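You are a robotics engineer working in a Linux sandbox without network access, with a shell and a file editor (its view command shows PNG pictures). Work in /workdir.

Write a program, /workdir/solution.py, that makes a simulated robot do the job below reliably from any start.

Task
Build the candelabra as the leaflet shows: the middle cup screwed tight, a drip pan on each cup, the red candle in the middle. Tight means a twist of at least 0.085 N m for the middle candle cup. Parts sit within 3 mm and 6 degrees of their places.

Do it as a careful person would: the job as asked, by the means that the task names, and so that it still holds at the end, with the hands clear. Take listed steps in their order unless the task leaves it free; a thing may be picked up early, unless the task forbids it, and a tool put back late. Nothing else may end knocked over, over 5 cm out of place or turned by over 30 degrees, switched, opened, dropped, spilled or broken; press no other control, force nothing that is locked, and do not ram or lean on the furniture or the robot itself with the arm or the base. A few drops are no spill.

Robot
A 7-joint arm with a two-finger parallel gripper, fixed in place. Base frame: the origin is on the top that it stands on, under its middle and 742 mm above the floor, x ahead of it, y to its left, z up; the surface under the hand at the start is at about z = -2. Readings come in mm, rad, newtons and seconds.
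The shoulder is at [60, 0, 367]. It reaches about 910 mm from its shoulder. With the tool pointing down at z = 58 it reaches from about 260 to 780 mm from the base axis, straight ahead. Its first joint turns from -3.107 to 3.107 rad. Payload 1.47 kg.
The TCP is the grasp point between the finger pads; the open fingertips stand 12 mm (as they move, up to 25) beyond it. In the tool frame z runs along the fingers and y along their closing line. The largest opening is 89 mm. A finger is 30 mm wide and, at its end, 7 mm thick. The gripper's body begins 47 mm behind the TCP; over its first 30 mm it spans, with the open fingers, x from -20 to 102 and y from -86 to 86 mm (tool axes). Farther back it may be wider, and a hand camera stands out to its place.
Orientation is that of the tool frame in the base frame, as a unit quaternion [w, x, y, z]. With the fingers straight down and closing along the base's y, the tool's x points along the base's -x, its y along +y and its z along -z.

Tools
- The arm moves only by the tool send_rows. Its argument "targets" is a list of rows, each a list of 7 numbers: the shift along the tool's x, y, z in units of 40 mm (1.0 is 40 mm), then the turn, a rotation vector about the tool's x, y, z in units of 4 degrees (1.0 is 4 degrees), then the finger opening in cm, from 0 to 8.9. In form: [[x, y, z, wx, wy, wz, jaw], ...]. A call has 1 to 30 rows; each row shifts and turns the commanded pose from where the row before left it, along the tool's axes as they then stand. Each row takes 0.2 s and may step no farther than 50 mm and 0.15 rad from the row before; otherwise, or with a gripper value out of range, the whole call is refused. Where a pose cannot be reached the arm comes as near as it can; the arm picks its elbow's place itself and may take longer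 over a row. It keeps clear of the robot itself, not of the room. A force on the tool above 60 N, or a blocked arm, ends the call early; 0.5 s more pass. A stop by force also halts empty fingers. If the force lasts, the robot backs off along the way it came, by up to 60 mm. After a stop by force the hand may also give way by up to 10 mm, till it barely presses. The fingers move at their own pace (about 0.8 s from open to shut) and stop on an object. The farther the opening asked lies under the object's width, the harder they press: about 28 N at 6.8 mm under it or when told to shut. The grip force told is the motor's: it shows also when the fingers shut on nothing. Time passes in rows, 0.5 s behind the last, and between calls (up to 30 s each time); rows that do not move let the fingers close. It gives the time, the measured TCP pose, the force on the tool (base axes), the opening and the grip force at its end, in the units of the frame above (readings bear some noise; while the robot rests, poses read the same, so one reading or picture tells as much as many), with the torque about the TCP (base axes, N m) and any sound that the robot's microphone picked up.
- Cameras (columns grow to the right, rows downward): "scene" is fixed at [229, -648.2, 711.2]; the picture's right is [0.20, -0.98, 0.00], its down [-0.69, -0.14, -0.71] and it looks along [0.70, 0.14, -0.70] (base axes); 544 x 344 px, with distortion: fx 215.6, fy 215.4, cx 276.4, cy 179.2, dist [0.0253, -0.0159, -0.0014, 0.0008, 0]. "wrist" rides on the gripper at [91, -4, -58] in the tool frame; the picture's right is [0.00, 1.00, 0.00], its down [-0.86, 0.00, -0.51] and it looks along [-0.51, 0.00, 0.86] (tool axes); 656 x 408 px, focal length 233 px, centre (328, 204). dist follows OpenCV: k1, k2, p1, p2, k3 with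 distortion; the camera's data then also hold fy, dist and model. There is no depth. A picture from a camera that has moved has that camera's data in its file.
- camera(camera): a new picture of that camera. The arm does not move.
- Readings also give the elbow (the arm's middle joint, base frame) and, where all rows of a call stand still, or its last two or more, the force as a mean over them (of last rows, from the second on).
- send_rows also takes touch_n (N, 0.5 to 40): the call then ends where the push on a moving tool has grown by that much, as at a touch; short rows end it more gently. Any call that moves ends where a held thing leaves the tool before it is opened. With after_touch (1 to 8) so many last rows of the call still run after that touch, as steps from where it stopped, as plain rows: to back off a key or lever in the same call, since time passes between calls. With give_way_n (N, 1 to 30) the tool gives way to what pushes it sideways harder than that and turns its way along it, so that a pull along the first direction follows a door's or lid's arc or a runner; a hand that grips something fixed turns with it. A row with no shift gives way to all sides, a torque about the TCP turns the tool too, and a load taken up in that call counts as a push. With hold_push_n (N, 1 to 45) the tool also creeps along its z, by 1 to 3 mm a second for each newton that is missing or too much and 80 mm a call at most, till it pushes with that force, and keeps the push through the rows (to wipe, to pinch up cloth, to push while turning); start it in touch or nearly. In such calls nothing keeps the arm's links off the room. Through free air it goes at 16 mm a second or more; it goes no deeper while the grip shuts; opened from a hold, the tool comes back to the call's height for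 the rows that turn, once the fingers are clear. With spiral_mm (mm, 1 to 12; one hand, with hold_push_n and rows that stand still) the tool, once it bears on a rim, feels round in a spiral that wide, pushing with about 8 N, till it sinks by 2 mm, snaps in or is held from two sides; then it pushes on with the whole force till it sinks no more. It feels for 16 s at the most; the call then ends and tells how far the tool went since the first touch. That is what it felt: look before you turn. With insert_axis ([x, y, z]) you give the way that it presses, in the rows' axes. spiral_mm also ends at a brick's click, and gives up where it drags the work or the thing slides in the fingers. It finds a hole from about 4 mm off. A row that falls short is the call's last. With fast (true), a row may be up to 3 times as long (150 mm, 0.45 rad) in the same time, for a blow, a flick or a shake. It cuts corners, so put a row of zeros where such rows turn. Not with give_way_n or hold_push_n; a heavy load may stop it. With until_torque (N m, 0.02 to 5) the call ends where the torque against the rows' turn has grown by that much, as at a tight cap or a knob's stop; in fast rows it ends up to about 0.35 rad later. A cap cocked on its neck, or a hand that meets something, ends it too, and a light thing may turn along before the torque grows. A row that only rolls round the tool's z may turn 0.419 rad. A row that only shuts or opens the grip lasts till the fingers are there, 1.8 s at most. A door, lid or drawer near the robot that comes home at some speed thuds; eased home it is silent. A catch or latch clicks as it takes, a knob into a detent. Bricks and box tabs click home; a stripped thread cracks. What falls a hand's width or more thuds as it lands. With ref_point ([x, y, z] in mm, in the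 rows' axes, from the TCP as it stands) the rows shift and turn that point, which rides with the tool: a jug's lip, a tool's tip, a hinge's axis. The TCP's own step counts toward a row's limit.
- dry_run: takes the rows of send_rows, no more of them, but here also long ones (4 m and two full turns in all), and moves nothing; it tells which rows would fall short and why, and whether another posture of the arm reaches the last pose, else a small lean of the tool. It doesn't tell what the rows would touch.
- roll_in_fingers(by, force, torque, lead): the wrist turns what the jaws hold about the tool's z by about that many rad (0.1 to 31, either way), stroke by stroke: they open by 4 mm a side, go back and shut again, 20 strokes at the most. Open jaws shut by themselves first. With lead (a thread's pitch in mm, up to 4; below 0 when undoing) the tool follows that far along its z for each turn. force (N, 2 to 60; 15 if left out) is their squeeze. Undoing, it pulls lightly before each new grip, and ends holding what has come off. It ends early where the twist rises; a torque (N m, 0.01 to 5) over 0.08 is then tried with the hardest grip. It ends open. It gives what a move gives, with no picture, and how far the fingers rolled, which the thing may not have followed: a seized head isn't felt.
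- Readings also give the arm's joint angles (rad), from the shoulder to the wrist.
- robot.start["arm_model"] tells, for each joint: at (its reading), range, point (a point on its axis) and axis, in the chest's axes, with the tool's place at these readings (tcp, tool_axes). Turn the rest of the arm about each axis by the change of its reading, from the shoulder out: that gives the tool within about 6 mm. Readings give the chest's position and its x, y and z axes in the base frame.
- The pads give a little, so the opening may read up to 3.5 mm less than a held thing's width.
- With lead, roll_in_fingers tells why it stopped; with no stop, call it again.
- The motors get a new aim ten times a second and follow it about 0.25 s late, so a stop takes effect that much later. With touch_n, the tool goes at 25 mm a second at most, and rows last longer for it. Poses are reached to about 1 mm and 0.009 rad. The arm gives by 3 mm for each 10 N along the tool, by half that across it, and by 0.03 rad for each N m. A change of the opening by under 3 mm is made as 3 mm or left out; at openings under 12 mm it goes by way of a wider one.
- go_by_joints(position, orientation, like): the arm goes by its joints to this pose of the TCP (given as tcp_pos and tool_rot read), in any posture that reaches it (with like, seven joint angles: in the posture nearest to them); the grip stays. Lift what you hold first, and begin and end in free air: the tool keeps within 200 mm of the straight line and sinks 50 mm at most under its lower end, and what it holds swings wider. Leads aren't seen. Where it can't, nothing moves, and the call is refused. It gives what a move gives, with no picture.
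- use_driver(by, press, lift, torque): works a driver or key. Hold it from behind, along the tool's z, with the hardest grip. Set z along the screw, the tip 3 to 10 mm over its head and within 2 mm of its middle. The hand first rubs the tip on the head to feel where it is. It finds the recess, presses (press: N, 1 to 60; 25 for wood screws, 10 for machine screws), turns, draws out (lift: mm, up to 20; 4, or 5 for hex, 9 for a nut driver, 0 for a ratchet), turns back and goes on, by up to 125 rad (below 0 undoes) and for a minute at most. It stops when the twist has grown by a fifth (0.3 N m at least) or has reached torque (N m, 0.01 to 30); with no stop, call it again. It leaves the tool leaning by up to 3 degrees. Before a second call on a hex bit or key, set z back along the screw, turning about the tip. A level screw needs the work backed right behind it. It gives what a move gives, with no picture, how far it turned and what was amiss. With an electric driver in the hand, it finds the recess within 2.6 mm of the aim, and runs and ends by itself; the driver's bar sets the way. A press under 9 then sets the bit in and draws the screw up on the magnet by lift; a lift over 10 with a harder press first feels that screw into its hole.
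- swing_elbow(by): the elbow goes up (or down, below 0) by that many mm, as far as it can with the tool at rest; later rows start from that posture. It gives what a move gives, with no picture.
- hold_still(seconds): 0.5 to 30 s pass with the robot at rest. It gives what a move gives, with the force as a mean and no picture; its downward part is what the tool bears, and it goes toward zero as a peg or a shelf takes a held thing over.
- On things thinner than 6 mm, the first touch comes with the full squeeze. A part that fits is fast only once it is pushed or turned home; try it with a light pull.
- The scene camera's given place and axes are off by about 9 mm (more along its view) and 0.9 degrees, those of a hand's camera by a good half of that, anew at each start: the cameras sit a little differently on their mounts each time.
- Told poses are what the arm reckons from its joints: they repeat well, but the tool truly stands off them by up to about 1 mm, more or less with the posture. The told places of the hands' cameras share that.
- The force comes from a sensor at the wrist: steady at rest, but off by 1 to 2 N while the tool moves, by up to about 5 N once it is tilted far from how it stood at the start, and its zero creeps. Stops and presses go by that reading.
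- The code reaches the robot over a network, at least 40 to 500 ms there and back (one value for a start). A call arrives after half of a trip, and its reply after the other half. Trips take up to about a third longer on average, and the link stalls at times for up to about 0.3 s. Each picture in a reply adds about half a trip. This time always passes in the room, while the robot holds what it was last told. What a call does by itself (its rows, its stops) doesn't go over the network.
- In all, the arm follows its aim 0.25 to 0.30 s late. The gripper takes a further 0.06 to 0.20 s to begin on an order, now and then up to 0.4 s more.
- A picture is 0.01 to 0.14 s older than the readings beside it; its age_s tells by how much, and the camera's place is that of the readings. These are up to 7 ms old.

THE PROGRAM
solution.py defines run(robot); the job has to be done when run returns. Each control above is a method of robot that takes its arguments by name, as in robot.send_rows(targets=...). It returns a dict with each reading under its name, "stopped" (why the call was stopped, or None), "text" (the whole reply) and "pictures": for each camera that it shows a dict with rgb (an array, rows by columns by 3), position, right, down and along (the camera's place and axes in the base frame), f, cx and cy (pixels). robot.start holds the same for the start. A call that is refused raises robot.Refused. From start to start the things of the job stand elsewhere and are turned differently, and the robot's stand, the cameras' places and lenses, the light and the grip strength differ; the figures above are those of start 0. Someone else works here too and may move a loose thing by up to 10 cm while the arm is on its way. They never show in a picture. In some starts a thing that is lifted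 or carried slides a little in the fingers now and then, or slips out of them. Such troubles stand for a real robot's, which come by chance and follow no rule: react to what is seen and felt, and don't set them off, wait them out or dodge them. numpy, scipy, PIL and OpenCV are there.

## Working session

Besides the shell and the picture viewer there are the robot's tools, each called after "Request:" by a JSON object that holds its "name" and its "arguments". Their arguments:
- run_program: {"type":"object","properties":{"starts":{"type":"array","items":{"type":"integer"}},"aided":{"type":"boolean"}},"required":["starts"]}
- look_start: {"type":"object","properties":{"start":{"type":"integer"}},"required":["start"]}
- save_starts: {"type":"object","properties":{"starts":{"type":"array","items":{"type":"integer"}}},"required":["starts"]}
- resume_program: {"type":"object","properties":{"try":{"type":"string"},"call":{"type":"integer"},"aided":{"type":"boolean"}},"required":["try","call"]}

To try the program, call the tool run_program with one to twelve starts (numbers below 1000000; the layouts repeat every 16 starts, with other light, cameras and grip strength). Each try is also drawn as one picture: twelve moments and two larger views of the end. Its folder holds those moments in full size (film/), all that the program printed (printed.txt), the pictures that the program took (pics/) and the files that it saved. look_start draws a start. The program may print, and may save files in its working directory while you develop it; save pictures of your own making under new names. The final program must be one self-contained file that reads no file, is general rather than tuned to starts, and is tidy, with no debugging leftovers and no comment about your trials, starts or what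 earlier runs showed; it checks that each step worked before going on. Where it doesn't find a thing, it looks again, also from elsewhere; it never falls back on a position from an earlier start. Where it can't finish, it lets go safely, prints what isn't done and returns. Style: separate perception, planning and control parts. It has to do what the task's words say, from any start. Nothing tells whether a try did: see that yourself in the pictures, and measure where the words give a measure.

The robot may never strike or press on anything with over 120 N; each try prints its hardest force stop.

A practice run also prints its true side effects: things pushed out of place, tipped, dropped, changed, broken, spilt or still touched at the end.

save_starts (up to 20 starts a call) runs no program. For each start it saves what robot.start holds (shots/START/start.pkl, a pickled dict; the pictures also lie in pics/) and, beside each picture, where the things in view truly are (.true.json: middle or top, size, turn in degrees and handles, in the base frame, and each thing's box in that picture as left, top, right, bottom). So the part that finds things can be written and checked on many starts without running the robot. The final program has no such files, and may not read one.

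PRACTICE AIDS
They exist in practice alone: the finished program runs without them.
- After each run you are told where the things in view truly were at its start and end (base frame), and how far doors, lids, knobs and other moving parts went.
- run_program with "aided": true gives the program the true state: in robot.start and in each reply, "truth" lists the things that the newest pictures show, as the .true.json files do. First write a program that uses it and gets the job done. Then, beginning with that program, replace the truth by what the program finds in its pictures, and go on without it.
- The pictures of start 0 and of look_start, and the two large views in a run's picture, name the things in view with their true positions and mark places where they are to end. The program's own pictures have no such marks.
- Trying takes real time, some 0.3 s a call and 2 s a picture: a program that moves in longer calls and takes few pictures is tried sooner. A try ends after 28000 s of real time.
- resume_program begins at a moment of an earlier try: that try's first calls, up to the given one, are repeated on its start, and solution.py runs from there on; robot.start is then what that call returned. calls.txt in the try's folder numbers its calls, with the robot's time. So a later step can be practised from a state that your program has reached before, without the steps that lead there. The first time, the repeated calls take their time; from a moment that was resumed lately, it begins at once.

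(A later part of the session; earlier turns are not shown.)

```bash
cd /workdir && cat src/44_grasps.py
```

```text
FINGER_ROOM = 16.0


class Grasps:
    """The ways in which the hand can take a part by one grip.

    poses: the tool in the part's frame, as (kinds, copies by the part's symmetry, 4, 4).
    """

    DEPTH_COSTS = {4.5: 0.9, 7: 0.45, 11: 0.15, 16: 0.0}
    SIDE_COSTS = {0: 0.0, -6: 0.25, 6: 0.25, -10.5: 0.6, 10.5: 0.6}

    def __init__(self, part, grip):
        self.grip, self.width = grip, part.scale * grip.width
        self.openings = self.width, self.width + FINGER_ROOM
        tilt, depth, side = grid(rad(np.arange(-180, 180, 10)), list(self.DEPTH_COSTS), list(self.SIDE_COSTS)).T
        place = frame(grip.place[:3, :3], part.scale * grip.place[:3, 3])
        poses = place @ turn(np.outer(tilt, Y)) @ DOWN @ shift(np.outer(side, X) + np.outer(depth - finger_reach(self.width), Z))
        balls = hand_balls(self.width)
        gaps = part.at(np.eye(4)).distance(apply_each(poses, balls[:, :3])) - balls[:, 3]
        fits = (gaps.min(1) > -1.2) & (gaps[:, :len(PALM_BALLS)].min(1) > 8)
        self.poses = spins(part.shape.folds) @ poses[fits, None]
        self.costs = grip.cost + np.array([self.DEPTH_COSTS[d] + self.SIDE_COSTS[s] for d, s in zip(depth, side)])[fits]
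        patches, radii = pad_contacts(part.at(np.eye(4)), poses[fits], self.width)
        held = inverse(poses[fits])
        self.costs += 0.3 * ramp(radii, 12.5, 6.5)
        self.leverage = abs(np.cross(held[:, :3, 3] - patches, held[:, :3, 2])[:, 1]) / np.maximum(radii, 1)
        self.coaxial = (abs(self.poses[:, 0, :2, 2:]) < 1e-6).all((1, 2))

    def costs_for(self, goals):
        """The cup has to be held along its axis to be screwed on; an arm firmly, or a push on its tenon swivels it."""
        shape = goals.seats[0].shape if goals.seats else None
        if shape is CUP:
            return np.where(self.coaxial, self.costs, np.inf)
        return self.costs + 4 * ramp(self.leverage, 2.5, 4.5) * (shape is ARM)


class Pick:
    """How to take a part: the tool's pose in the part's frame, the way in and out, and where the part can then go."""

    def __init__(self, grasp, grip, way, goals, cost):
        self.grasp, self.grip, self.way, self.goals, self.cost = grasp, grip, way, goals, cost


class Goals:
    """Poses at any of which a part may be put, coming down from so high above them."""

    def __init__(self, poses, height, costs=0.0, seats=None):
        self.poses, self.height, self.seats = np.asarray(poses), height, seats
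        self.costs = np.broadcast_to(costs, len(poses))


class Planner:
    """Chooses grasps, places and viewpoints that the arm can reach without touching anything."""

    HOVER = 55.0

    def __init__(self, kinematics, scene):
        self.kinematics, self.scene = kinematics, scene
        self.known_grasps, self.shunned = {}, []
        self.random = np.random.default_rng(0)

    def space(self, without=()):
        return Space(self.kinematics, self.scene.table, self.scene.obstacles(without), self.shunned)

    def grasps(self, shape):
        if shape not in self.known_grasps:
            self.known_grasps[shape] = [Grasps(Body(shape, scale=self.scene.foot.scale), grip) for grip in shape.grips]
        return self.known_grasps[shape]

    def squared_up(self, part):
        """A round part with its y axis level and, if it stands upright, with its x axis pointing away from the robot."""
        if part.shape.folds != ROUND:
            return part
        across = np.cross(Z, part.axis if abs(part.axis[2]) < 0.97 else part.position - self.kinematics.shoulder)
        return part.at(axes_frame(across, part.axis, part.position))

    def seat_goals(self, seats):
        return Goals([self.scene.seat_pose(seat) for seat in seats], self.scene.foot.scale * seats[0].gates[0] + self.HOVER, seats=seats)

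    def way_out(self, part, direction, space):
        """The shortest move in this direction that frees the part; None if the part would run into something."""
        lengths = np.arange(0, 181, 10)
        gaps = space.tool_gaps(shift(np.outer(lengths, direction)), body_balls(part))
        passable = np.minimum.accumulate(gaps) > min(gaps[0], 1) - 2.5
        free = passable & (gaps > 10) & (lengths >= self.HOVER)
        return lengths[free.argmax()] * direction if free.any() else None

    @staticmethod
    def taking_costs(part, poses, way, openings, space):
        tools = part.pose @ poses
        costs = space.shaft_costs(tools, way, openings)
        alone = Space(space.kinematics, -np.inf, [part])
        for length in (8, 20, 35):
            free = np.isfinite(costs)
            gaps = alone.tool_gaps(shift(open_way(tools[free], length * unit(way))) @ tools[free], hand_balls(openings[1]))
            costs[free] += np.where(gaps < Space.LEAST, np.inf, 0)
        return costs

    def putting_costs(self, poses, goals, openings, space):
        """For each kind of grasp, the cost of the best among a few of its most promising goals."""
        tools = (goals.poses[:, None] @ poses[:, None]).reshape(len(poses), -1, 4, 4)
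        extra = np.repeat(goals.costs, poses.shape[1])
        camera_outward = dot(heading(self.kinematics.azimuth(tools[..., :3, 3])), tools[..., :3, 0])
        promise = space.rough_costs(tools, openings[0]) + extra + (camera_outward < -0.6)
        chosen = np.argsort(promise + self.random.uniform(0, 1, promise.shape), axis=1)[:, :8]
        tools = tools[np.arange(len(poses))[:, None], chosen]
        return (space.shaft_costs(tools, goals.height * Z, openings) + extra[chosen]).min(1)

    def batches(self, part, goals, space):
        """The kinds of grasp that may do, in batches, each with a lower bound on its cost."""
        for grasps in self.grasps(part.shape):
            bounds = grasps.costs_for(goals) + space.rough_costs(part.pose @ grasps.poses, grasps.width).min(1)
            kinds = np.flatnonzero(np.isfinite(bounds))
            copies = grasps.poses[kinds, ::3 if goals.seats else ROUND]
            putting = space.rough_costs(goals.poses[:, None, None] @ copies, grasps.width)
            bounds[kinds] += (putting.min(2) + goals.costs[:, None]).min(0)
            kinds = kinds[np.argsort(bounds[kinds])][:np.isfinite(bounds[kinds]).sum()]
            size = 240 // max(part.shape.folds, 8)
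            for first in range(0, len(kinds), size):
                yield bounds[kinds[first]], grasps, kinds[first:first + size]

    def best_pick(self, part, goals, way, batches, space):
        """Goes through the batches until none that is left can do much better than the best so far."""
        best, patience = None, 8
        for bound, grasps, kinds in batches:
            patience -= best is not None
            if best and (best.cost < bound + 0.5 or not patience):
                break
            taking = self.taking_costs(part, grasps.poses[kinds], way, grasps.openings, space)
            costs = grasps.costs_for(goals)[kinds] + taking.min(1)
            free = costs < (best.cost if best else np.inf)
            if free.any():
                costs[free] += self.putting_costs(grasps.poses[kinds[free]], goals, grasps.openings, space)
            if costs.min() < (best.cost if best else np.inf):
                kind = costs.argmin()
                best = Pick(grasps.poses[kinds[kind], taking[kind].argmin()], grasps.grip, way, goals, costs[kind])
        return best

    def pick(self, part, goals):
        """The best way to take the part so that it can be put at one of the goals; straight up if possible."""
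        space = self.space([part])
        batches = sorted(self.batches(part, goals, space), key=lambda batch: batch[0])[:60]
        slants = unit(heading(self.kinematics.azimuth(part.middle) + rad([180, 120, 240, 60, 300])) + 0.8 * Z)
        for direction in [Z, *slants]:
            way = self.way_out(part, direction, space)
            pick = self.best_pick(part, goals, way, batches, space) if way is not None else None
            if pick:
                return pick
        return None

    def free_spots(self, part):
        """Places amid the kit with room for the part and the hand, and how poor each is."""
        scene, across = self.scene, np.arange(-400, 401, 15)
        spots = scene.foot.position + grid(across, across, [0])
        spots = spots[np.all([scene.on_table(spots + 15 * step) for step in (X, Y, -X, -Y)], 0)]
        room = np.min([np.minimum(body.distance(spots + 12 * Z), body.distance(spots + 70 * Z))
                       for body in scene.obstacles([part])], 0) - 0.8 * part.radius
        from_foot = norm(spots - scene.foot.position, axis=1) / scene.foot.scale
        costs = (2 * ramp(room, 70, 10) ** 2 + abs(self.kinematics.radius(spots) - 480) / 200
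                 + ramp(from_foot, 220, 120) + norm(spots - part.middle, axis=1) / 1000)
        costs[(room < 10) | (from_foot < 160)] = np.inf
        for _ in range(5):
            if len(costs) and np.isfinite(costs.min()):
                spot = spots[costs.argmin()]
                yield spot, costs.min()
                costs[norm(spots - spot, axis=1) < 60] = np.inf

    def rest_goals(self, part, rest):
        resting = part.at(rest)
        lifted = shift(-np.r_[resting.middle[:2], resting.surface[:, 2].min()]) @ rest
        turns = spins(1 if part.shape.folds == ROUND and abs(rest[2, 2]) > 0.99 else 12)
        entries = [(shift(spot) @ turn(self.kinematics.azimuth(spot) * Z) @ spin @ lifted, cost)
                   for spot, cost in self.free_spots(part) for spin in turns]
        return Goals([pose for pose, _ in entries], self.HOVER, [cost for _, cost in entries]) if entries else None

    def pick_to_put_down(self, part):
        """A way to move the part to an open place, into the handiest rest that it can be brought to."""
        for rest in part.shape.rests:
            goals = self.rest_goals(part, rest)
            pick = goals and self.pick(part, goals)
            if pick:
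                return pick
        return None

    def placing(self, hold, goals, joints):
        """Which goal to put the held part at, and which of its symmetric turns to give it there."""
        held, width = hold.part, hold.width
        turns = spins(held.shape.folds)
        tools = (goals.poses[:, None] @ turns @ inverse(held.pose)).reshape(-1, 4, 4)
        costs = np.repeat(goals.costs, len(turns)) + self.space().shaft_costs(tools, goals.height * Z, (width, width + FINGER_ROOM))
        costs += 0.05 * abs(self.kinematics.first_guess(tools)[:, 6] - joints[6])
        if not np.isfinite(costs.min()):
            return None
        goal, spin = divmod(costs.argmin(), len(turns))
        return goal, turns[spin]

    def resting_place(self, hold, tool, joints):
        """A pose on the table for the held part: in one of its rests if possible, else as the hand holds it."""
        as_held = [frame((pose @ hold.part.pose)[:3, :3]) for pose in (DOWN, tool)]
        for rest in [*hold.part.shape.rests, *as_held]:
            goals = self.rest_goals(hold.body(tool), rest)
            if placing := goals and self.placing(hold, goals, joints):
                return goals.poses[placing[0]] @ placing[1]
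        return None

    def viewpoints(self, point, mount, balls, joints, eyes, nearest):
        """Postures from which the camera sees the point from another side than from these eyes, the best first."""
        side, lean, roll, distance = grid(rad([0, 90, 180, 270]), rad([0, 20, 45]), rad(np.arange(0, 360, 30)),
                                          nearest * np.array([1, 1.3, 1.7])).T
        distinct = (side == 0) | (lean == rad(20))
        tools = leaning(self.kinematics.azimuth(point) + side, lean, roll)[distinct]
        along = (tools @ mount)[:, :3, 2]
        places = point - distance[distinct, None] * along
        tools[:, :3, 3] = places - (tools @ mount)[:, :3, 3]
        costs = (2 * distance / nearest + 0.3 * lean)[distinct] + ramp(-along[:, 2], 0.88, 1)
        for eye in eyes:
            costs += 3 * ramp(angle_between(places - point, eye - point), rad(48), 0)
        for body in self.scene.near(point):
            if body.distance(point[None])[0] > 12:
                costs += 2 * body.crossed(places, along, 0, norm(places - point, axis=1), -6)
        space = self.space()
        free = space.tool_gaps(tools, balls) >= Space.AMPLE
        postures, reached = self.kinematics.solve(tools[free])
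        reached &= space.arm_gaps(postures) >= Space.AMPLE
        postures, costs = postures[reached], (costs + space.misgivings(tools))[free][reached]
        return postures[np.argsort(costs + 0.5 * self.kinematics.strain(postures) + 0.1 * abs(postures - joints).sum(1))]
```

```bash
cd /workdir && cat src/54_handler.py src/56_builder.py
```

```text
def ring_of_nudges(radius, count):
    """Sideways shifts all round, those along the part's x axis first."""
    return list(shift(radius * heading(np.array(sorted(wrap(np.arange(count) * 2 * np.pi / count), key=abs)))))


class Handler:
    """The things that the hand does with a part."""

    LIGHT, GENTLE, FIRM = 1.5, 2.8, 6.0
    SQUEEZE = 9.0
    TIGHTENING = 1.5 * TIGHT
    SHIFTS = ring_of_nudges(1.4, 6) + ring_of_nudges(2.8, 8)
    TWISTS = list(turn(np.outer(rad([3, -3, 6, -6, 9, -9]), Z)))
    WIGGLES = [*turn(rad(2) * np.array([Y, -Y, X, -X, Z, -Z])), *ring_of_nudges(0.8, 4)]

    def __init__(self, observer):
        self.observer, self.arm = observer, observer.arm
        self.planner, self.scene = observer.planner, observer.scene
        self.last_put_down = None

    def grasp(self, part, pick):
        """Takes the part and lifts it clear."""
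        arm, scene = self.arm, self.scene
        tool = part.pose @ pick.grasp
        way = open_way(tool, pick.way)
        width = part.scale * pick.grip.width
        arm.set_jaw(width + FINGER_ROOM)
        arm.travel_to(shift(way) @ tool)
        try:
            for share in (0.5, 0):
                if not scene.still_there(part, [self.observer.view()]):
                    raise Setback(f"the {part.shape.name} was moved", part.middle)
                if not arm.move(shift(share * way) @ tool, 4, touch_n=arm.GUARD):
                    raise Setback("the hand met something", part.middle)
            arm.set_jaw(width - self.SQUEEZE)
            if not -4 < arm.opening - width < 3:
                arm.set_jaw(width + FINGER_ROOM)
                raise Setback(f"the fingers missed the {part.shape.name}", part.middle)
        except Setback:
            self.planner.shunned.append(tool)
            arm.move(shift(way) @ tool, 10)
            raise
        scene.replace(part, None)
        arm.hold = Hold(part.at(inverse(arm.tool) @ part.pose), pick.grip)
        arm.move_by(pick.way, 8)
        self.observer.view()

    def release(self, width, height):
        """Opens the fingers and takes them up off a part of this width."""
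        self.arm.hold = None
        self.arm.set_jaw(width + FINGER_ROOM)
        self.arm.move_by(open_way(self.arm.tool, height * Z), 10)

    def height_over(self, pose):
        return self.arm.held.position[2] - pose[2, 3]

    def lower(self, pose, gates, force, below=7):
        """Lowers the held part to a pose, slowly near these heights, until it bears; returns its height."""
        heights = [self.height_over(pose)]
        while heights[-1] > -below:
            clear = min(abs(heights[-1] - gate + 1) for gate in [*gates, 0])
            heights.append(heights[-1] - np.clip((clear - 3) / 2, 0.6, 3))
        self.arm.follow(shift(np.outer(heights, Z)) @ self.arm.tool_for(pose), touch_n=force)
        return self.height_over(pose)

    def put_down(self):
        """Sets the held part down at a free place on the table."""
        arm = self.arm
        pose = self.planner.resting_place(arm.hold, arm.tool, arm.joints)
        if pose is None:
            raise Setback(f"there is no room to put the {arm.held.shape.name} down")
        arm.travel_to(shift(Planner.HOVER * Z) @ arm.tool_for(pose))
        self.observer.view()
        if self.lower(pose, [], self.LIGHT, 20) > 8 and arm.hold.certain:
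            self.planner.shunned.append(arm.tool_for(pose))
            arm.move(shift(Planner.HOVER * Z) @ arm.tool_for(pose))
            raise Setback("the free place is taken", pose[:3, 3])
        self.last_put_down = self.scene.replace(None, arm.held)
        self.release(arm.hold.width, Planner.HOVER)

    def line_up(self, seat, spin, height):
        """Looks at the seat and at the held part, and brings the part to this height over it; returns its goal."""
        if not self.scene.follow_seat(seat, [self.observer.view()]):
            raise Setback("the candelabra is not where it was")
        pose = self.scene.seat_pose(seat) @ spin
        tool = shift(height * Z) @ self.arm.tool_for(pose)
        if gap(tool, self.arm.tool)[1] > rad(22) or angle_between(self.arm.held.axis, pose[:3, 2]) > rad(5):
            raise Setback(f"the {seat.shape.name} has turned in the fingers")
        if not self.arm.move(tool, 5, touch_n=self.GENTLE):
            raise Setback(f"the {seat.shape.name} met something above its seat", pose[:3, 3])
        return pose

    def slide_on(self, pose, gates, home):
        """Lowers the part until it is home or on a rim; where it binds, gives way to the side and wiggles it."""
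        hanging = self.arm.force
        height = self.lower(pose, gates, self.LIGHT)
        for wiggle in [np.eye(4)] * 3 + self.WIGGLES:
            if height < home or any(abs(height - gates - 1) < 2.1):
                break
            sideways = (self.arm.force - hanging) * [1, 1, 0]
            pose = shift(0.6 * unit(sideways) * (norm(sideways) > 0.9)) @ pose
            height = self.lower(pose @ wiggle, gates, self.GENTLE if height > gates[0] - 6 else self.FIRM)
        return height

    def feel_in(self, seat, spin):
        """Lowers the held part into its seat; where it catches on a rim, lifts it and tries again close by."""
        arm, gates = self.arm, self.scene.foot.scale * np.array(seat.gates)
        height, home = gates[0], gates[0] - 4 if seat.shape is CUP else 1.8
        self.line_up(seat, spin, height + 10)
        for nudge in [np.eye(4)] * 2 + self.TWISTS * (seat.shape is HUB) + self.SHIFTS:
            pose = self.line_up(seat, spin @ nudge, height + 3)
            height = self.slide_on(pose, gates, home)
            if height < home:
                in_place = self.scene.follow_work([self.observer.view()])
                if not (in_place and arm.hold.certain and -6 < self.height_over(pose) < home + 1.5):
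                    raise Setback(f"the {seat.shape.name} does not bear on its seat")
                return
            gates += 0.5 * (height + 0.3 - gates) * (abs(height - gates - 1) < 2.1)
            height = min(gates[gates > height - 1], default=height)
            arm.move_by((height + 3 - self.height_over(pose)) * Z, 5)
        raise Setback(f"the {seat.name} does not go in")

    def tighten(self, width):
        """Turns the cup on in small steps; true once the twist, measured at rest, is well above what is asked."""
        arm = self.arm
        arm.rest()
        slack = arm.twist
        arm.set_jaw(width - self.SQUEEZE)
        for _ in range(16):
            arm.move(arm.aim @ turn(rad(0.6) * Z))
            if tight := abs(arm.twist - slack) >= self.TIGHTENING:
                break
        arm.set_jaw(width + FINGER_ROOM)
        return tight

    def screw(self, seat):
        """Runs the held cup down its thread and tightens it. If it does not come home, it is taken off again."""
        arm, scene = self.arm, self.scene
        hold, lead = arm.hold, scene.foot.scale * THREAD_PITCH
        for _ in range(6):
            if not arm.roll(lead, self.TIGHTENING) and self.tighten(hold.width):
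                cup = scene.part_over(seat, [self.observer.view()], 0.3)
                if not cup or scene.misfit(seat, cup) < 1.2:
                    return
                break
        for _ in range(4):
            arm.roll(-lead, 3 * self.TIGHTENING)
            if arm.opening < hold.width + 2:
                arm.set_jaw(hold.width - self.SQUEEZE)
                arm.hold = hold
                raise Setback("the middle cup did not screw home")
        raise Impasse("the middle cup can neither be screwed home nor taken off again")

    def insert(self, seats):
        """Puts the held part into one of the seats and lets go; false if none of them can be reached."""
        arm, scene, goals = self.arm, self.scene, self.planner.seat_goals(seats)
        placing = self.planner.placing(arm.hold, goals, arm.joints)
        if placing is None:
            return False
        seat, spin, width = seats[placing[0]], placing[1], arm.hold.width
        above = shift(goals.height * Z) @ arm.tool_for(scene.seat_pose(seat) @ spin)
        arm.travel_to(above)
        try:
            self.feel_in(seat, spin)
            part = arm.held.at(scene.seat_pose(seat) @ spin)
            if seat.shape is CUP:
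                self.screw(seat)
        except Setback:
            self.planner.shunned.append(arm.tool)
            arm.move_by((above - arm.tool)[2, 3] * Z, 6)
            raise
        self.release(width, goals.height)
        scene.mounted[seat] = part
        scene.unchecked.append(seat)
        return True
class Builder:
    """Decides what is to be done next, until the candelabra is built."""

    PATIENCE = 45

    def __init__(self, robot):
        kinematics = Kinematics(robot.start)
        self.scene = Scene()
        self.planner = Planner(kinematics, self.scene)
        self.arm = Manipulator(robot, self.planner, Calibration(kinematics))
        self.observer = Observer(self.arm)
        self.handler = Handler(self.observer)
        self.doubts, self.fetches, self.insertions_left = [], 0, 0
        self.clearings_left, self.inspected = 8, False

    def choose_pick(self, part, seats):
        """Straight to a seat, unless that is awkward and the part can first be set down handier."""
        direct = self.planner.pick(part, self.planner.seat_goals(seats)) if seats else None
        if direct and direct.cost < 3.5 + self.fetches:
            return direct
        aside = self.planner.pick_to_put_down(part)
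        return aside if not direct or aside and aside.cost + 1 < direct.cost else direct

    def fetch(self, parts, seats):
        """Takes one of the parts, the nearest to the foot first, to put it into one of the seats or else aside."""
        parts = sorted(parts, key=lambda part: norm(part.middle - self.scene.foot.position))
        part = self.handler.last_put_down if self.handler.last_put_down in parts else parts[self.fetches // 2 % len(parts)]
        self.fetches += 1
        part = self.observer.inspect(part)
        part = self.scene.replace(part, self.planner.squared_up(part))
        pick = self.choose_pick(part, seats)
        if not pick:
            raise Setback(f"there is no way to take the {part.shape.name}")
        self.insertions_left = 3 if pick.goals.seats else 0
        self.handler.grasp(part, pick)

    def deliver(self, seats):
        """Puts the held part into a seat or, failing that, down on the table."""
        self.insertions_left -= 1
        if not (self.insertions_left >= 0 and self.arm.hold.certain and self.handler.insert(seats)):
            self.handler.put_down()

    def advance(self):
        """Does the next thing that is due; false if there is none."""
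        scene, observer, seats = self.scene, self.observer, self.scene.open_seats()
        if scene.work_lost:
            observer.find_work()
        elif self.doubts:
            observer.review(self.doubts.pop())
        elif scene.unchecked:
            observer.confirm(scene.unchecked[0])
        elif not seats:
            if self.inspected:
                return False
            observer.inspect_work()
            self.inspected = True
        elif not scene.stem_known:
            observer.measure_foot()
        elif self.arm.hold:
            self.deliver(seats)
        elif scene.missing() and observer.hints or not scene.lying(seats[0].shape):
            observer.search()
        elif seats[0].shape is ARM and self.clearings_left and scene.under_arms():
            self.clearings_left -= 1
            self.fetch(scene.under_arms(), [])
            self.fetches = 0
        else:
            self.fetch(scene.lying(seats[0].shape), seats)
        return True

    def build(self):
        self.observer.survey()
        most, idle = 0, 0
        while idle < self.PATIENCE:
            try:
                if not self.advance():
                    return
            except Setback as setback:
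                print(f"Trying again: {setback}.")
                self.doubts += [setback.place] * (setback.place is not None)
            idle += 1
            if len(self.scene.mounted) > most and not self.scene.unchecked:
                most, idle, self.fetches = len(self.scene.mounted), 0, 0
        raise Impasse("too many tries have failed")

    def withdraw(self):
        """Sets down what the hand still holds and takes the hand clear."""
        for _ in range(4):
            try:
                if self.arm.hold:
                    self.handler.put_down()
                self.arm.climb(self.scene.skyline + 120)
                return
            except Setback as setback:
                print(f"Trying again: {setback}.")


def run(robot):
    builder = Builder(robot)
    try:
        builder.build()
        print("The candelabra is built, and each part was seen to sit in its place.")
    except (Impasse, robot.Refused) as trouble:
        undone = [seat.name for seat in SEATS if seat not in builder.scene.mounted or seat in builder.scene.unchecked]
        print(f"Stopped: {trouble}. Not done: {', '.join(undone) or 'the last inspection'}.")
    if builder.scene.foot:
        builder.withdraw()
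```

```bash
cd /workdir && cat src/22_parts.py src/36_scene.py src/38_hold.py
```

```text
DARK, WARM, GREEN, RED, PLAIN = range(5)


def square(half):
    return [(-half, -half), (half, -half), (half, half), (-half, half)]


def pitches(*degrees):
    return [turn(rad(angle) * Y) for angle in degrees]


def spins(count):
    return turn(np.outer(np.arange(count) * 2 * np.pi / count, Z))


def round_grips(point, width, cost=0.0, folds=ROUND):
    """The grips round an upright cylinder that the part's symmetry does not repeat."""
    return [Grip(shift(point) @ spin, width, cost, True) for spin in spins(ROUND)[:ROUND // folds]]


def end_grips(height, radius):
    """The grips on both ends of a round part that lies on its side."""
    place = shift([radius, 0, height / 2]) @ axes_frame(Z, X)
    return [Grip(place @ spin, height, 1.0) for spin in spins(2)]


def bar_grips(x, z, slope, cost):
    """The grips on an arm's square bar where it has this slope: by its flat sides, or across them."""
    place = shift([x, 0, z]) @ turn(rad(90 - slope) * Y)
    return [Grip(place @ spin, BAR_WIDTH - 0.6 * (side % 2), cost + 1.5 * (side % 2)) for side, spin in enumerate(spins(4))]


# The kit's measures are given for a foot 120 wide; the kit's scale is measured at run time.
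FOOT_RIM, FOOT_TOP, STEM_TOP, STUD_TOP = 7.8, 15.0, 118.0, 133.3
FOOT = Shape("foot", [
    Lathe([(0, 0), (59.6, 0), (59.6, FOOT_RIM - 1.2), (58.4, FOOT_RIM), (17, FOOT_TOP), (0, FOOT_TOP)], DARK),
    box((-3.9, -3.9, 3), (3.9, 3.9, STEM_TOP), PLAIN),
    Lathe([(0, STEM_TOP - 1), (3, STEM_TOP - 1), (3, STUD_TOP - 1.6), (1.6, STUD_TOP), (0, STUD_TOP)], PLAIN)],
    folds=4)

COLUMN = Shape("column", [Lathe(
    [(5.7, 1.5), (7.2, 0), (16.3, 0), (16.3, 4.9), (14.1, 7.9), (17.15, 15.7), (17.15, 25.9), (14.1, 33.7),
     (16.3, 36.7), (16.3, 41.6), (7.2, 41.6), (5.7, 40.1)], WARM)],
    rests=pitches(0, 90), grips=round_grips(22 * Z, 34.3) + end_grips(41.6, 8))

HUB_TOP, SOCKET_RADIUS, SOCKET_DEPTH = 27.75, 16.95, 26.5
SOCKETS = spins(4) @ shift([SOCKET_RADIUS, 0, HUB_TOP])
HUB = Shape("hub", [Lathe([(0, 0), (26, 0), (26, HUB_TOP), (0, HUB_TOP)], WARM)],
            [Mark(square(4.0), PLAIN, place) for place in (shift(HUB_TOP * Z), *SOCKETS)],
            rests=pitches(0, 90, 180), grips=round_grips(19 * Z, 52, folds=4), folds=4)

ARM_REACH, ARM_CUP_TOP, CUP_DEPTH, BAR_WIDTH = 73.0, 59.4, 18.8, 7.4
CUP_WALL = np.array([(13.9, -19.3), (13.9, -1.2), (13.38, 0), (11.6, 0), (10.55, -3.4), (10.55, -CUP_DEPTH), (0, -CUP_DEPTH)])
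ARM = Shape("arm", [
    Lathe([(0, 36), (11.6, 36), *CUP_WALL + [0, ARM_CUP_TOP]], WARM, shift(ARM_REACH * X)),
    Prism([(18.2, 26.5), (26.3, 20.9), (35.1, 9.0), (50.1, 3.6), (65.0, 9.5), (74.6, 22.8), (76.4, 36.4),
           (69.7, 37.3), (68.1, 25.3), (60.7, 15.1), (50.0, 10.9), (39.3, 14.8), (31.0, 25.8), (20.2, 33.3),
           (-3.8, 33.3), (-3.8, 1), (-2.8, 0), (2.8, 0), (3.8, 1), (3.8, 26.5)], BAR_WIDTH, DARK)],
    rests=pitches(52, 20) + [turn(rad(-7.5) * Y) @ turn(side * np.pi / 2 * X) for side in (-1, 1)],
    grips=[*bar_grips(14, 29.9, 0, 0), *bar_grips(33, 17.6, -53, 0.2), *bar_grips(45, 9.1, -20, 0.4),
           *bar_grips(67, 18.2, 54, 1.5), *bar_grips(0, 17, 90, 1.5), *round_grips((ARM_REACH, 0, 50), 27.8, 1.2, 1)], folds=1)
BAR_OVER_HUB = 7.8

COLLAR = Shape("collar", [Lathe(
    [(5.65, 0), (21.2, 0), (21.2, 8.6), (17.35, 8.6), (13.6, 14.9), (13.05, 28.95), (5.65, 28.95)], WARM)],
    rests=pitches(0, 110, 180), grips=round_grips(22 * Z, 26.8) + round_grips(5 * Z, 42.4, 0.5))

THREAD_PITCH, TIGHT = 1.0, 0.085
CUP = Shape("middle cup", [Lathe(
    [(0, 11), (3.4, 11), (3.4, 0), (11.8, 0), (11.8, 12.3), *CUP_WALL + [0, 35.4]], WARM)],
    rests=pitches(0, 86, 180), grips=round_grips(26 * Z, 27.8) + end_grips(35.4, 4))

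PAN_RECESS = 4.4
PAN = Shape("drip pan", [Lathe(
    [(14.5, 0), (17.3, 0), (22.65, 5.2), (22.65, 14.2), (11.75, 7.0), (11.75, PAN_RECESS), (14.5, PAN_RECESS)], WARM)],
    rests=pitches(0, 90, 180), grips=round_grips(10 * Z, 45.3))

GREEN_CANDLE, RED_CANDLE = CANDLES = [
    Shape(name, [Lathe([(0, 0), (10.1, 0), (10.1, 100.6), (5.8, 106.4), (0, 106.4)], colour)],
          rests=pitches(0, 90), grips=round_grips(80 * Z, 20.2) + round_grips(58 * Z, 20.2, 0.1))
    for name, colour in (("green candle", GREEN), ("red candle", RED))]

BLOCK_HOLES = np.outer(44.4 * np.arange(-2, 3), X) + 4.4 * Z
BLOCK = Shape("candle block", [box((-112, -24, 0), (112, 24, 27), PLAIN)], folds=2)
SLEEVE = Shape("block round a candle", [Lathe([(0, 0), (22, 0), (22, 27), (0, 27)])])

RACK_HOLES = np.array([(0, 50.1 * place, 36.6) for place in (-1.5, -0.5, 0.5, 1.5)])
RACK = Shape("rack", [Prism(
    [(-29, 0), (91, 0), (91, 7.4), (55.7, 7.4), (55.7, 13.1), (42.5, 13.1), (42.5, 7.4), (11.5, 7.4),
     (11.5, 36.6), (-11.5, 36.6), (-11.5, 7.4), (-29, 7.4)], 192.5, PLAIN)],
    [Mark(4.8 * heading(np.arange(8) * np.pi / 4)[:, :2], PLAIN, shift(hole)) for hole in RACK_HOLES], folds=1)

LEAFLET_WIDTH, LEAFLET_TOP, LEAFLET_LEAN = 400.0, 262.0, 0.532
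LEAFLET = Shape("leaflet", [Prism([(0, 0), (-139, LEAFLET_TOP), (-147, LEAFLET_TOP), (-190, 0)], LEAFLET_WIDTH)])

STAND = Body(Shape("robot's stand", [
    box((-140, -125, 0), (140, 217, 102)),
    box((-132, 148, 0), (-78, 202, 800)),
    Lathe([(0, 0), (70, 0), (70, 280), (100, 300), (100, 430), (0, 430)], None, shift(60 * X))]))

WIDE_OPEN = 88.8
FINGER = Shape("finger", [
    box((-15.45, 2.4, -41), (15.45, 7.3, -1.65), DARK),
    box((-14.65, 0.1, -40), (14.65, 2.9, -1.05), DARK),
    box((-7.8, 6, -41), (7.8, 14, -11), DARK),
    Prism([(4, -75), (50, -75), (16, -36), (-0.8, -36), (-0.8, -43)], 33, None, turn(np.pi / 2 * Z))])


def finger_reach(opening):
    """How far the fingertips stand beyond the TCP."""
    return np.sqrt(55.0 ** 2 - (opening / 2 - 9) ** 2) - 30.0


def pad_contacts(part, tools, width):
    """For each pose of the tool: the middle of the patch in which the pads meet the part (tool frame), and its radius."""
    pads = grid(np.linspace(-14, 14, 11), [0.7 - width / 2, width / 2 - 0.7], finger_reach(width) - np.linspace(1.5, 36, 13))
    touching = (part.distance(apply_each(tools, pads)) < 0) + 1e-6 * (norm(pads[:, ::2], axis=1) < 3)
    weights = touching / touching.sum(1, keepdims=True)
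    middles = weights @ (pads * [1, 0, 1])
    return middles, np.sqrt(abs(weights @ dot(pads[:, ::2], pads[:, ::2]) - dot(middles, middles)))


def fingers_at(tool, opening):
    place = shift([0, opening / 2, finger_reach(opening)])
    return compound("fingers", [Body(FINGER, tool @ turn(side * Z) @ place) for side in (0, np.pi)], tool)
class Scene:
    """What is known about the things on the table."""

    def __init__(self):
        self.screens, self.clutter, self.loose = [STAND], [], []
        self.foot = self.rack = self.block = self.tabletop = None
        self.mounted, self.unchecked = {}, []
        self.work_lost = self.stem_known = False

    @property
    def table(self):
        return self.foot.position[2] if self.foot else 0.0

    @property
    def work(self):
        """The candelabra as far as it is built."""
        return compound("candelabra", [self.foot, *self.mounted.values()], self.foot.pose)

    @property
    def skyline(self):
        """The height of the tallest thing that could be shifted about."""
        return self.work.surface[:, 2].max()

    def bodies(self, without=()):
        known = [*self.screens, self.foot, self.rack, self.block, *self.mounted.values(), *self.loose]
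        return [body for body in known if body and body not in without]

    def obstacles(self, without=()):
        return self.bodies(without) + self.clutter

    def near(self, point, without=()):
        """The bodies that may hide something at this point."""
        return [body for body in self.bodies(without) if norm(body.middle - point) < body.radius + 130]

    def mark_tabletop(self):
        """Takes the area between the things on the table to be table."""
        things = [body for body in (self.foot, self.rack, self.block) if body]
        corners = [body.point(grid(*zip(*body.shape.bounds)) * 0.7) for body in things]
        self.tabletop = Delaunay(np.vstack(corners + [body.middle for body in self.loose])[:, :2])

    def on_table(self, points):
        return self.tabletop.find_simplex(points[:, :2]) >= 0

    def seat_pose(self, seat):
        carrier = self.mounted.get(seat.carrier, self.foot)
        return carrier.pose @ frame(seat.place[:3, :3], self.foot.scale * seat.place[:3, 3])

    def lying(self, shape):
        return [body for body in self.loose if body.shape is shape]

    def missing(self):
        """The shapes of which fewer lie about than are still needed."""
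        needed = Counter(seat.shape for seat in SEATS if seat not in self.mounted)
        return list(needed - Counter(body.shape for body in self.loose))

    def move_work(self, pose):
        change = pose @ inverse(self.foot.pose)
        self.foot = self.foot.at(pose)
        self.mounted = {seat: body.at(change @ body.pose) for seat, body in self.mounted.items()}

    def measure_foot(self, views):
        self.foot, self.stem_known = refine_foot(self.foot, views, list(self.mounted.values())), True
        self.loose = [Body(body.shape, body.pose, self.foot.scale) for body in self.loose]

    def follow_seat(self, seat, views):
        """Takes up small shifts of the candelabra and of the part that has the seat; false if they are gone."""
        if not self.follow_work(views):
            return False
        if seat.carrier:
            carrier = self.mounted[seat.carrier]
            prior = leeway((1, 1, 0.1), (0.2, 0.2, 1)) if len(views) == 1 else leeway(1, 1)
            self.mounted[seat.carrier] = fit(carrier, views, prior, self.near(carrier.middle, [carrier]), (3, 1.5))
        return True

    def part_over(self, seat, views, freedom=2.0):
        """The part that was put into the seat, where the views show it: in the seat or above it; else None."""
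        part = self.mounted.get(seat) or Body(seat.shape, self.seat_pose(seat), self.foot.scale)
        others = self.near(part.middle, [part])
        tries = [fit(part.at(shift(height * Z) @ part.pose), views, leeway((freedom, freedom, 2), freedom), others, (4, 2, 1.5, 1.5))
                 for height in np.arange(0, seat.gates[0] + 3, 5)]
        return likeliest(tries, views, others, 0.45)

    def misfit(self, seat, part):
        """How far a part is from its seat, where 1 is four fifths of what the task allows."""
        seated = part.at(self.seat_pose(seat))
        return max(norm(part.middle - seated.middle) / 2.4, angle_between(part.axis, seated.axis) / rad(4.8))

    def under_arms(self):
        """The loose parts that the arms, once mounted, would keep the hand from."""
        arms = [Body(ARM, self.seat_pose(seat), self.foot.scale) for seat in SEATS if seat.shape is ARM]
        shadow = cKDTree(np.vstack([arm.surface[:, :2] for arm in arms]))
        return [part for part in self.loose if part.shape is not ARM and shadow.query(part.middle[:2])[0] < 48]

    def open_seats(self):
        return next((seats for step in STEPS if (seats := [seat for seat in step if seat not in self.mounted])), [])

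    def follow_work(self, views):
        """Takes up a small shift of the candelabra; false if it is no longer where it was."""
        others = self.near(self.foot.middle, [self.foot, *self.mounted.values()])
        turning = 3 if len(self.mounted) > 1 else 0.3
        work = fit(self.work, views, leeway((3, 3, 0), (0, 0, turning)), others, (5, 2.5, 1.5), self.foot.position)
        agreement = Agreement(work, views, others, 1.5)
        if agreement.share > 0.5:
            self.move_work(work.pose)
        self.work_lost = agreement.share <= 0.5 and agreement.seen >= 30
        return not self.work_lost

    def find_work(self, views):
        """Finds the candelabra again after it was moved."""
        work, tries = self.work, []
        for spot in dark_discs(views, self.foot.position, 260, self.table, self.screens):
            near = best_views(views, spot + 60 * Z, 3, self.screens)
            for yaw in rad(np.arange(0, 360, 15 if len(self.mounted) > 1 else 360)):
                guess = work.at(frame(work.pose[:3, :3], spot) @ turn(yaw * Z))
                tries.append(fit(guess, near, leeway((10, 10, 0), (0, 0, 10)), self.screens, (8, 4, 2, 1.5), spot))
        work = likeliest(tries, views, self.screens, 0.5)
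        if work:
            self.move_work(work.pose)
            self.work_lost, self.stem_known = False, len(self.mounted) > 1
        return work is not None

    def refitted(self, body, views, prior):
        """The body as these views show it; None if it is not there."""
        others = self.near(body.middle, [body])
        fitted = fit(body, views, prior, others, (6, 3, 1.5, 1.5))
        return fitted if Agreement(fitted, views, others, 1.3).share > 0.55 else None

    def replace(self, old, new):
        self.loose = [body for body in self.loose if body is not old] + [new] * (new is not None)
        return new

    def update(self, part, views, prior):
        return self.replace(part, self.refitted(part, views, prior))

    def still_there(self, body, views):
        """False if the views show that the body is no longer where it was."""
        close = [view for view in views if view.frames(view.project(body.middle), 15) and norm(view.eye - body.middle) < 420]
        agreement = Agreement(body, close, self.near(body.middle, [body]), 2.5)
        return agreement.seen < 40 or agreement.share > 0.45

    def forget_moved(self, views):
        self.loose = [body for body in self.loose if self.still_there(body, views)]

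    def adopt_seated(self):
        """A loose part that is found to sit in its seat counts as mounted."""
        for seat, part in itertools.product(self.open_seats(), self.loose):
            if part.shape is seat.shape is not CUP and self.misfit(seat, part) < 1:
                self.mounted[seat] = part
                self.unchecked.append(seat)
                self.replace(part, None)

    def search(self, views, centre, half):
        """Adds the missing parts that the views show; returns the spots that stay unexplained."""
        identifier = Identifier(views, self.foot, self.screens)
        unexplained = []
        for spot, shapes in coloured_spots(views, centre, half, self.foot, self.screens):
            if set(shapes) & set(self.missing()) and not self.explains(spot):
                body = identifier.identify(spot, shapes, self.bodies(self.screens))
                if body and not self.explains(body.middle):
                    self.loose.append(body)
                else:
                    unexplained.append(spot)
        standing = [body for body in self.loose if body.shape in CANDLES and body.axis[2] > 0.97]
        if not self.block or sum(self.block.distance(candle.position[None])[0] > 0 for candle in standing) > 1:
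            self.block = find_block(standing, views, self.foot, self.screens) or self.block
        return [spot for spot in unexplained if not self.explains(spot)]

    def explains(self, spot):
        column = spot - np.outer([0, 10, 20], Z)
        return any(body.distance(column).min() < 12 for body in [*self.loose, *self.mounted.values()])
class Hold:
    """A part between the fingers, with its pose in the tool's frame."""

    def __init__(self, part, grip):
        place = part.pose @ grip.place
        point = part.point(grip.place[:3, 3])
        self.grip, self.width, self.certain = grip, part.scale * grip.width, True
        if grip.round:
            squaring = swing(place[:3, 2], unit(place[:3, 2] * [1, 0, 1]))
        else:
            squaring = swing(place[:3, 1], np.sign(place[1, 1]) * Y)
        self.part = part.at(shift(-point[1] * Y) @ turned_about(part.pose, squaring, point))

    def body(self, tool):
        return self.part.at(tool @ self.part.pose)

    def pivot(self, tool):
        """The point about which the part can swivel."""
        return apply(tool, pad_contacts(self.part, np.eye(4)[None], self.width)[0][0])

    def fitted(self, view, body, others, freedom, reaches):
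        axes = axes_frame(view.tool[:3, 1], (body.pose @ self.grip.place)[:3, 2])[:3, :3]
        prior = leeway((freedom, 0.1, freedom), (0.2, 2 * freedom, 2 * freedom if self.grip.round else 0.2), axes=axes)
        return fit(body, [view], prior, others, reaches, self.pivot(view.tool))

    def slipped(self, view, others):
        """The likeliest of the poses that the part can have slid or swivelled into."""
        body, pivot, closing = self.body(view.tool), self.pivot(view.tool), view.tool[:3, 1]
        slips = np.vstack([grid([0], np.arange(-90, 91, 10)), grid([4, 9], [-15, 0, 15])])
        guesses = [body.at(shift(-drop * unit(Z - closing[2] * closing)) @ turned_about(body.pose, rad(angle) * closing, pivot))
                   for drop, angle in slips]
        return likeliest([self.fitted(view, guess, others, 4, (14, 8, 4, 2, 1.5)) for guess in guesses], [view], others, -1)

    def follow(self, view, others):
        """Takes up how the part now sits in the fingers, and how much of it the view bears out."""
        best = self.fitted(view, self.body(view.tool), others, 1, (4, 3, 1.5, 1.5))
        agreement = Agreement(best, [view], others)
        if agreement.share < 0.78:
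            rival = self.slipped(view, others)
            challenge = Agreement(rival, [view], others)
            if challenge.share > agreement.share + 0.08 and challenge.evidence > max(agreement.evidence, 0) + 8:
                best, agreement = rival, challenge
        self.part = best.at(inverse(view.tool) @ best.pose)
        self.certain = agreement.share > 0.55 or agreement.seen < 30
        return agreement.share
```

```bash
cd /workdir && cat src/50_manipulator.py src/52_observer.py src/24_leaflet.py
```

```text
# =====================================================================================
# Control
# =====================================================================================

class Setback(Exception):
    """A step did not work; it may on another try, after another look at this place."""

    def __init__(self, message, place=None):
        super().__init__(message)
        self.place = place


class Impasse(Exception):
    """The job cannot be finished."""


class Manipulator:
    """Moves the arm and the fingers, in true poses, and knows what they hold."""

    GUARD = 4.0

    def __init__(self, robot, planner, calibration):
        self.robot, self.planner, self.calibration = robot, planner, calibration
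        self.kinematics = planner.kinematics
        self.jaw, self.hold = 89.0, None
        self.take(robot.start)

    def take(self, reading, aim=None):
        """Takes in a reading; true if the move ran to its end."""
        self.reading = reading
        self.joints, self.opening = np.array(reading["joint angles"]), reading["gripper_width"]
        self.force, self.twist = np.array(reading["ft_force"]), reading["torque"][2]
        self.told = told_tool(reading)
        self.told_aim = aim if aim is not None and np.less(gap(aim, self.told), (4, 0.03)).all() else self.told
        if self.hold and self.opening < self.hold.width - 5:
            name, self.hold = self.hold.part.shape.name, None
            raise Setback(f"the {name} left the fingers", self.told[:3, 3])
        return not reading.get("stopped")

    @property
    def correction(self):
        return self.calibration.correction(self.joints[None])[0]

    @property
    def tool(self):
        return self.correction @ self.told

    @property
    def aim(self):
        return self.correction @ self.told_aim

    @property
    def held(self):
        return self.hold.body(self.tool)

    @property
    def balls(self):
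        hand = hand_balls(round(self.opening))
        return np.vstack([hand, body_balls(self.hold.part)]) if self.hold else hand

    def tool_for(self, pose):
        """Where the tool has to be for the held part to have this pose."""
        return pose @ inverse(self.hold.part.pose)

    def send(self, poses, **options):
        """Sends told poses as rows; after a stop the aim is the point of their line that the tool got to."""
        line = np.concatenate([[self.told_aim], poses])
        steps = inverse(line[:-1]) @ poses
        rows = np.c_[steps[:, :3, 3] / 40, np.degrees(rotvec_of(steps)) / 4, np.full(len(steps), self.jaw / 10)]
        reading = self.robot.send_rows(targets=rows.tolist(), **options)
        if not reading.get("stopped"):
            return self.take(reading, poses[-1])
        passed = np.concatenate([line_path(a, b, 0.25) for a, b in zip(line, poses)])
        return self.take(reading, passed[norm(passed[:, :3, 3] - reading["tcp_pos"], axis=1).argmin()])

    def follow(self, poses, **options):
        """Goes through the poses, one in each row; false if it was stopped on the way."""
        poses = inverse(self.correction) @ poses
        return all(self.send(poses[first:first + 30], **options) for first in range(0, len(poses), 30))

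    def move(self, pose, step=15.0, **options):
        return self.follow(line_path(self.aim, pose, step), **options)

    def move_by(self, offset, step=15.0, **options):
        return self.move(shift(offset) @ self.aim, step, **options)

    def rest(self):
        """Lets the tool settle; it then stands within half a step of the controller from its aim."""
        reading = self.robot.hold_still(seconds=0.5)
        lag = inverse(told_tool(reading)) @ self.told_aim
        self.take(reading, told_tool(reading) @ shift(lag[:3, 3].clip(-0.5, 0.5)) @ turn(rotvec_of(lag).clip(-0.0045, 0.0045)))

    def set_jaw(self, opening):
        self.jaw = float(np.clip(opening, 0, 89))
        self.follow(self.aim[None])

    def roll(self, lead, torque):
        """Turns what is between the fingers along a thread (back, if the lead is negative); false if it was stopped."""
        self.hold = None
        ran_on = self.take(self.robot.roll_in_fingers(by=15 if lead > 0 else -15, force=20, torque=torque, lead=float(lead)))
        self.jaw = self.opening
        return ran_on

    def swing_to(self, joints):
        """Goes straight through joint space; false if it was stopped."""
        legs = int(np.ceil(abs(joints - self.joints)[:4].max() / 1.1 + 1e-9))
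        for posture in np.linspace(self.joints, joints, legs + 1)[1:]:
            pose = self.kinematics.forward(posture[None])[0]
            x, y, z, w = Rotation.from_matrix(pose[:3, :3]).as_quat().tolist()
            try:
                arrived = self.take(self.robot.go_by_joints(position=pose[:3, 3].tolist(), orientation=[w, x, y, z],
                                                            like=posture.tolist()))
            except self.robot.Refused:
                arrived = self.follow(self.kinematics.forward(self.kinematics.between(self.joints, posture)))
            if not arrived:
                return False
        return True

    def travel(self, postures):
        """Goes to the first of these postures to which there is a way: briskly above all things, then gently down."""
        space, floor = self.planner.space(), self.planner.scene.skyline
        for goal in postures[:6]:
            if route := space.route(self.joints, goal, self.balls, floor):
                break
        else:
            raise Setback("there is no free way for the arm")
        if not all(self.swing_to(posture) for posture in route if posture is not self.joints):
            raise Setback("the arm was stopped on its way", self.told[:3, 3])
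        if route[1] is not goal:
            above = self.aim
            if not self.follow(self.kinematics.forward(self.kinematics.between(route[1], goal)[1:]), touch_n=self.GUARD):
                self.planner.shunned.append(self.kinematics.forward(goal[None])[0])
                self.move(above)
                raise Setback("the hand met something", above[:3, 3])

    def climb(self, level):
        """Takes the whole hand up above this level."""
        posture = self.planner.space().climb(self.joints, self.balls, level)
        if posture is None or not self.swing_to(posture):
            self.move_by(max(level + 30 - self.tool[2, 3], 0) * Z, 10, touch_n=2 * self.GUARD)

    def travel_to(self, pose):
        postures, reached = self.kinematics.solve(pose[None], rounds=30)
        self.travel(postures[reached])

    def view(self):
        self.rest()
        view = View(self.robot.camera(camera="wrist")["pictures"]["wrist"], self.joints, self.opening)
        self.calibration.told_mounts.append(inverse(self.told) @ view.told)
        self.calibration.place(view)
        return view
class Observer:
    """Takes the camera to where it is needed and keeps the scene up to date."""

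    SURVEY_HEIGHT = 400.0

    def __init__(self, arm):
        self.arm, self.planner, self.scene = arm, arm.planner, arm.planner.scene
        self.kinematics, self.calibration = arm.kinematics, arm.calibration
        self.table_colour = None
        self.survey_views, self.hints = [], []

    def view(self):
        """A picture from where the arm stands; it also shows how a held part sits."""
        view, hold = self.arm.view(), self.arm.hold
        if self.table_colour is not None:
            view.set_table_colour(self.table_colour)
        if hold:
            hold.follow(view, self.scene.near(view.tool[:3, 3]))
            view.hand.append(hold.body(view.tool))
        return view

    def look(self, point, earlier=(), nearest=170):
        """A view of the point from another side than these, past the fingers and what they hold."""
        arm, eyes = self.arm, [view.eye for view in earlier]
        sight = self.calibration.mount @ turn(rad(18 if arm.hold else 8 if arm.opening < 80 else 0) * X)
        arm.travel(self.planner.viewpoints(point, sight, arm.balls, arm.joints, eyes, nearest))
        return self.view()

    def look_round(self, point, count, nearest):
        views = []
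        for _ in range(count):
            views.append(self.look(point, views, nearest))
        return views

    def rise(self):
        """Takes the hand up above all things on the table, and away from the robot's own column."""
        position = self.arm.tool[:3, 3]
        outward = max(330 - self.kinematics.radius(position), 0) * heading(self.kinematics.azimuth(position))
        up = max(self.SURVEY_HEIGHT - position[2], 0) * Z
        self.arm.move_by(0.2 * outward + 0.3 * up, 30)
        self.arm.move_by(0.8 * outward + 0.7 * up, 30)

    def ring(self, radius, lean, azimuths, rolls):
        """Views from high above the table, on an arc round the robot."""
        views = []
        for azimuth, roll in zip(rad(azimuths), itertools.cycle(rad(rolls))):
            position = self.kinematics.shoulder * [1, 1, 0] + radius * heading(azimuth) + self.SURVEY_HEIGHT * Z
            pose = shift(position) @ leaning(azimuth, rad(lean), roll)
            if not self.arm.swing_to(self.kinematics.solve(pose[None])[0][0]):
                break
            views.append(self.view())
        return views

    def overview(self, azimuths):
        return self.ring(420, 8, azimuths, (-15, 15)) + self.ring(630, 28, azimuths[::-1], (50, -50))

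    def survey(self):
        """Finds the foot, the parts and all that is in the way."""
        scene, views = self.scene, self.survey_views
        self.rise()
        for azimuths in (np.linspace(-60, 80, 6), np.linspace(-110, 110, 8), np.linspace(-160, 160, 9)):
            views += self.overview(azimuths)
            self.calibration.solve(views)
            scene.screens = [STAND, *find_leaflets(self.calibration.feature_points(views), views)]
            scene.foot = find_foot(views, scene.screens)
            if scene.foot:
                break
        else:
            raise Impasse("the foot is nowhere to be seen")
        self.table_colour = table_colour_round(scene.foot, views)
        for view in views:
            view.set_table_colour(self.table_colour)
        scene.rack = find_rack(views, scene.foot, scene.screens)
        self.hints = scene.search(views, scene.foot.position, 500)
        scene.clutter = find_clutter(views, scene.foot, scene.screens, scene.bodies(scene.screens))
        scene.mark_tabletop()

    def find_work(self):
        for nearest in (360, 440):
            if self.scene.find_work(self.look_round(self.scene.foot.position, 3, nearest)):
                return
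        raise Setback("the candelabra is no longer to be found")

    def watch_work(self, height, count, nearest=170):
        """So many close views of the candelabra that all show it in the same place."""
        for _ in range(4):
            views = []
            while len(views) < count and (not views or self.scene.follow_work(views[-1:])):
                views.append(self.look(self.scene.foot.point(height * Z), views, nearest))
            if len(views) == count and self.scene.follow_work(views[-1:]):
                return views
            self.find_work()
        raise Setback("the candelabra does not stay in place")

    def measure_foot(self):
        """Close views of the foot sharpen the calibration and show how its stem is turned."""
        views = self.watch_work(0.8 * STEM_TOP, 6, 160)
        if self.survey_views:
            self.calibration.solve(self.survey_views + views)
            self.survey_views = []
        self.scene.measure_foot(views)

    def inspect(self, part):
        """The part as two close views show it."""
        place, views = part.middle, []
        for prior in (leeway((5, 5, 1), 2), leeway(3, 5)):
            views.append(self.look(part.middle, views))
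            part = self.scene.update(part, views, prior)
            if not part:
                raise Setback("a part is not where it was", place)
        return part

    def review(self, place):
        """Looks at what has changed round this place."""
        scene = self.scene
        views = self.look_round(np.r_[place[:2], scene.table + 20], 4, 280)
        if scene.follow_work(views):
            scene.forget_moved(views)
            scene.search(views, place, 260)
            scene.adopt_seated()

    def search(self):
        """Looks for missing parts: closely at a spot that could not be made out, or else all over the table again."""
        scene = self.scene
        self.hints = [spot for spot in self.hints if not scene.explains(spot)]
        if self.hints:
            spot = self.hints[0]
            self.hints = [other for other in self.hints[:8] if norm(other - spot) > 100]
            self.review(spot)
            return
        self.arm.climb(self.SURVEY_HEIGHT - 50)
        middle = np.degrees(self.kinematics.azimuth(scene.foot.position)) + self.planner.random.uniform(-12, 12)
        views = self.overview(middle + np.linspace(-80, 80, 7))
        if scene.follow_work(views):
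            scene.forget_moved(views)
            self.hints = scene.search(views, scene.foot.position, 650)

    def confirm(self, seat):
        """Checks from two or more sides that a part sits in its seat; if it does not, it counts as loose again."""
        scene, views = self.scene, []
        place = scene.mounted[seat].middle
        while len(views) < 4:
            views.append(self.look(place, views))
            if not (scene.follow_work(views[-1:]) and scene.follow_seat(seat, views)):
                return
            part = scene.part_over(seat, views) if len(views) > 1 else None
            if part and scene.misfit(seat, part) < 0.6 + 0.15 * len(views):
                scene.mounted[seat] = part
                scene.unchecked.remove(seat)
                return
        del scene.mounted[seat]
        scene.unchecked.remove(seat)
        scene.replace(None, part)
        raise Setback(f"the {seat.name} does not sit in its place", None if part else place)

    def inspect_work(self):
        """Looks the finished candelabra over, and notes the pans and candles that need a closer look."""
        scene, views = self.scene, self.watch_work(STUD_TOP, 4, 260)
        for seat in (seat for seat in SEATS if seat.shape in (PAN, *CANDLES)):
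            part = scene.follow_seat(seat, views) and scene.part_over(seat, views)
            if not part or scene.misfit(seat, part) > 1.2:
                scene.unchecked.append(seat)
class Seat:
    """A part's place on the part that carries it, and the heights above it at which it can catch."""

    def __init__(self, name, shape, carrier, place, gates):
        self.name, self.shape, self.carrier, self.place, self.gates = name, shape, carrier, place, gates


def leaflet_steps():
    """The seats of the candelabra, step by step; within a step their order is free."""
    def on_stem(shape, height):
        return Seat(shape.name, shape, None, shift(height * Z), [STUD_TOP - height, max(STEM_TOP - height, 0)])

    def in_cups(shape, cups, depth, gates):
        return [Seat(f"{shape.name} on the {cup.name}", shape, cup, shift(mouths[cup.shape] - depth * Z), gates)
                for cup in cups]

    mouths = {ARM: np.array([ARM_REACH, 0, ARM_CUP_TOP]), CUP: CUP.height * Z}
    hub_height = FOOT_TOP + COLUMN.height
    collar_height = hub_height + HUB_TOP + BAR_OVER_HUB
    hub, cup = on_stem(HUB, hub_height), on_stem(CUP, collar_height + COLLAR.height)
    arms = [Seat(f"{which} arm", ARM, hub, socket @ shift(-SOCKET_DEPTH * Z), [SOCKET_DEPTH])
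            for which, socket in zip(("first", "second", "third", "fourth"), SOCKETS)]
    candle_gates = [CUP_DEPTH + 3, CUP_DEPTH]
    return [[on_stem(COLUMN, FOOT_TOP)], [hub], arms, [on_stem(COLLAR, collar_height)], [cup],
            in_cups(PAN, [*arms, cup], PAN_RECESS, [PAN_RECESS]),
            in_cups(GREEN_CANDLE, arms, CUP_DEPTH, candle_gates), in_cups(RED_CANDLE, [cup], CUP_DEPTH, candle_gates)]


STEPS = leaflet_steps()
SEATS = [seat for step in STEPS for seat in step]
```

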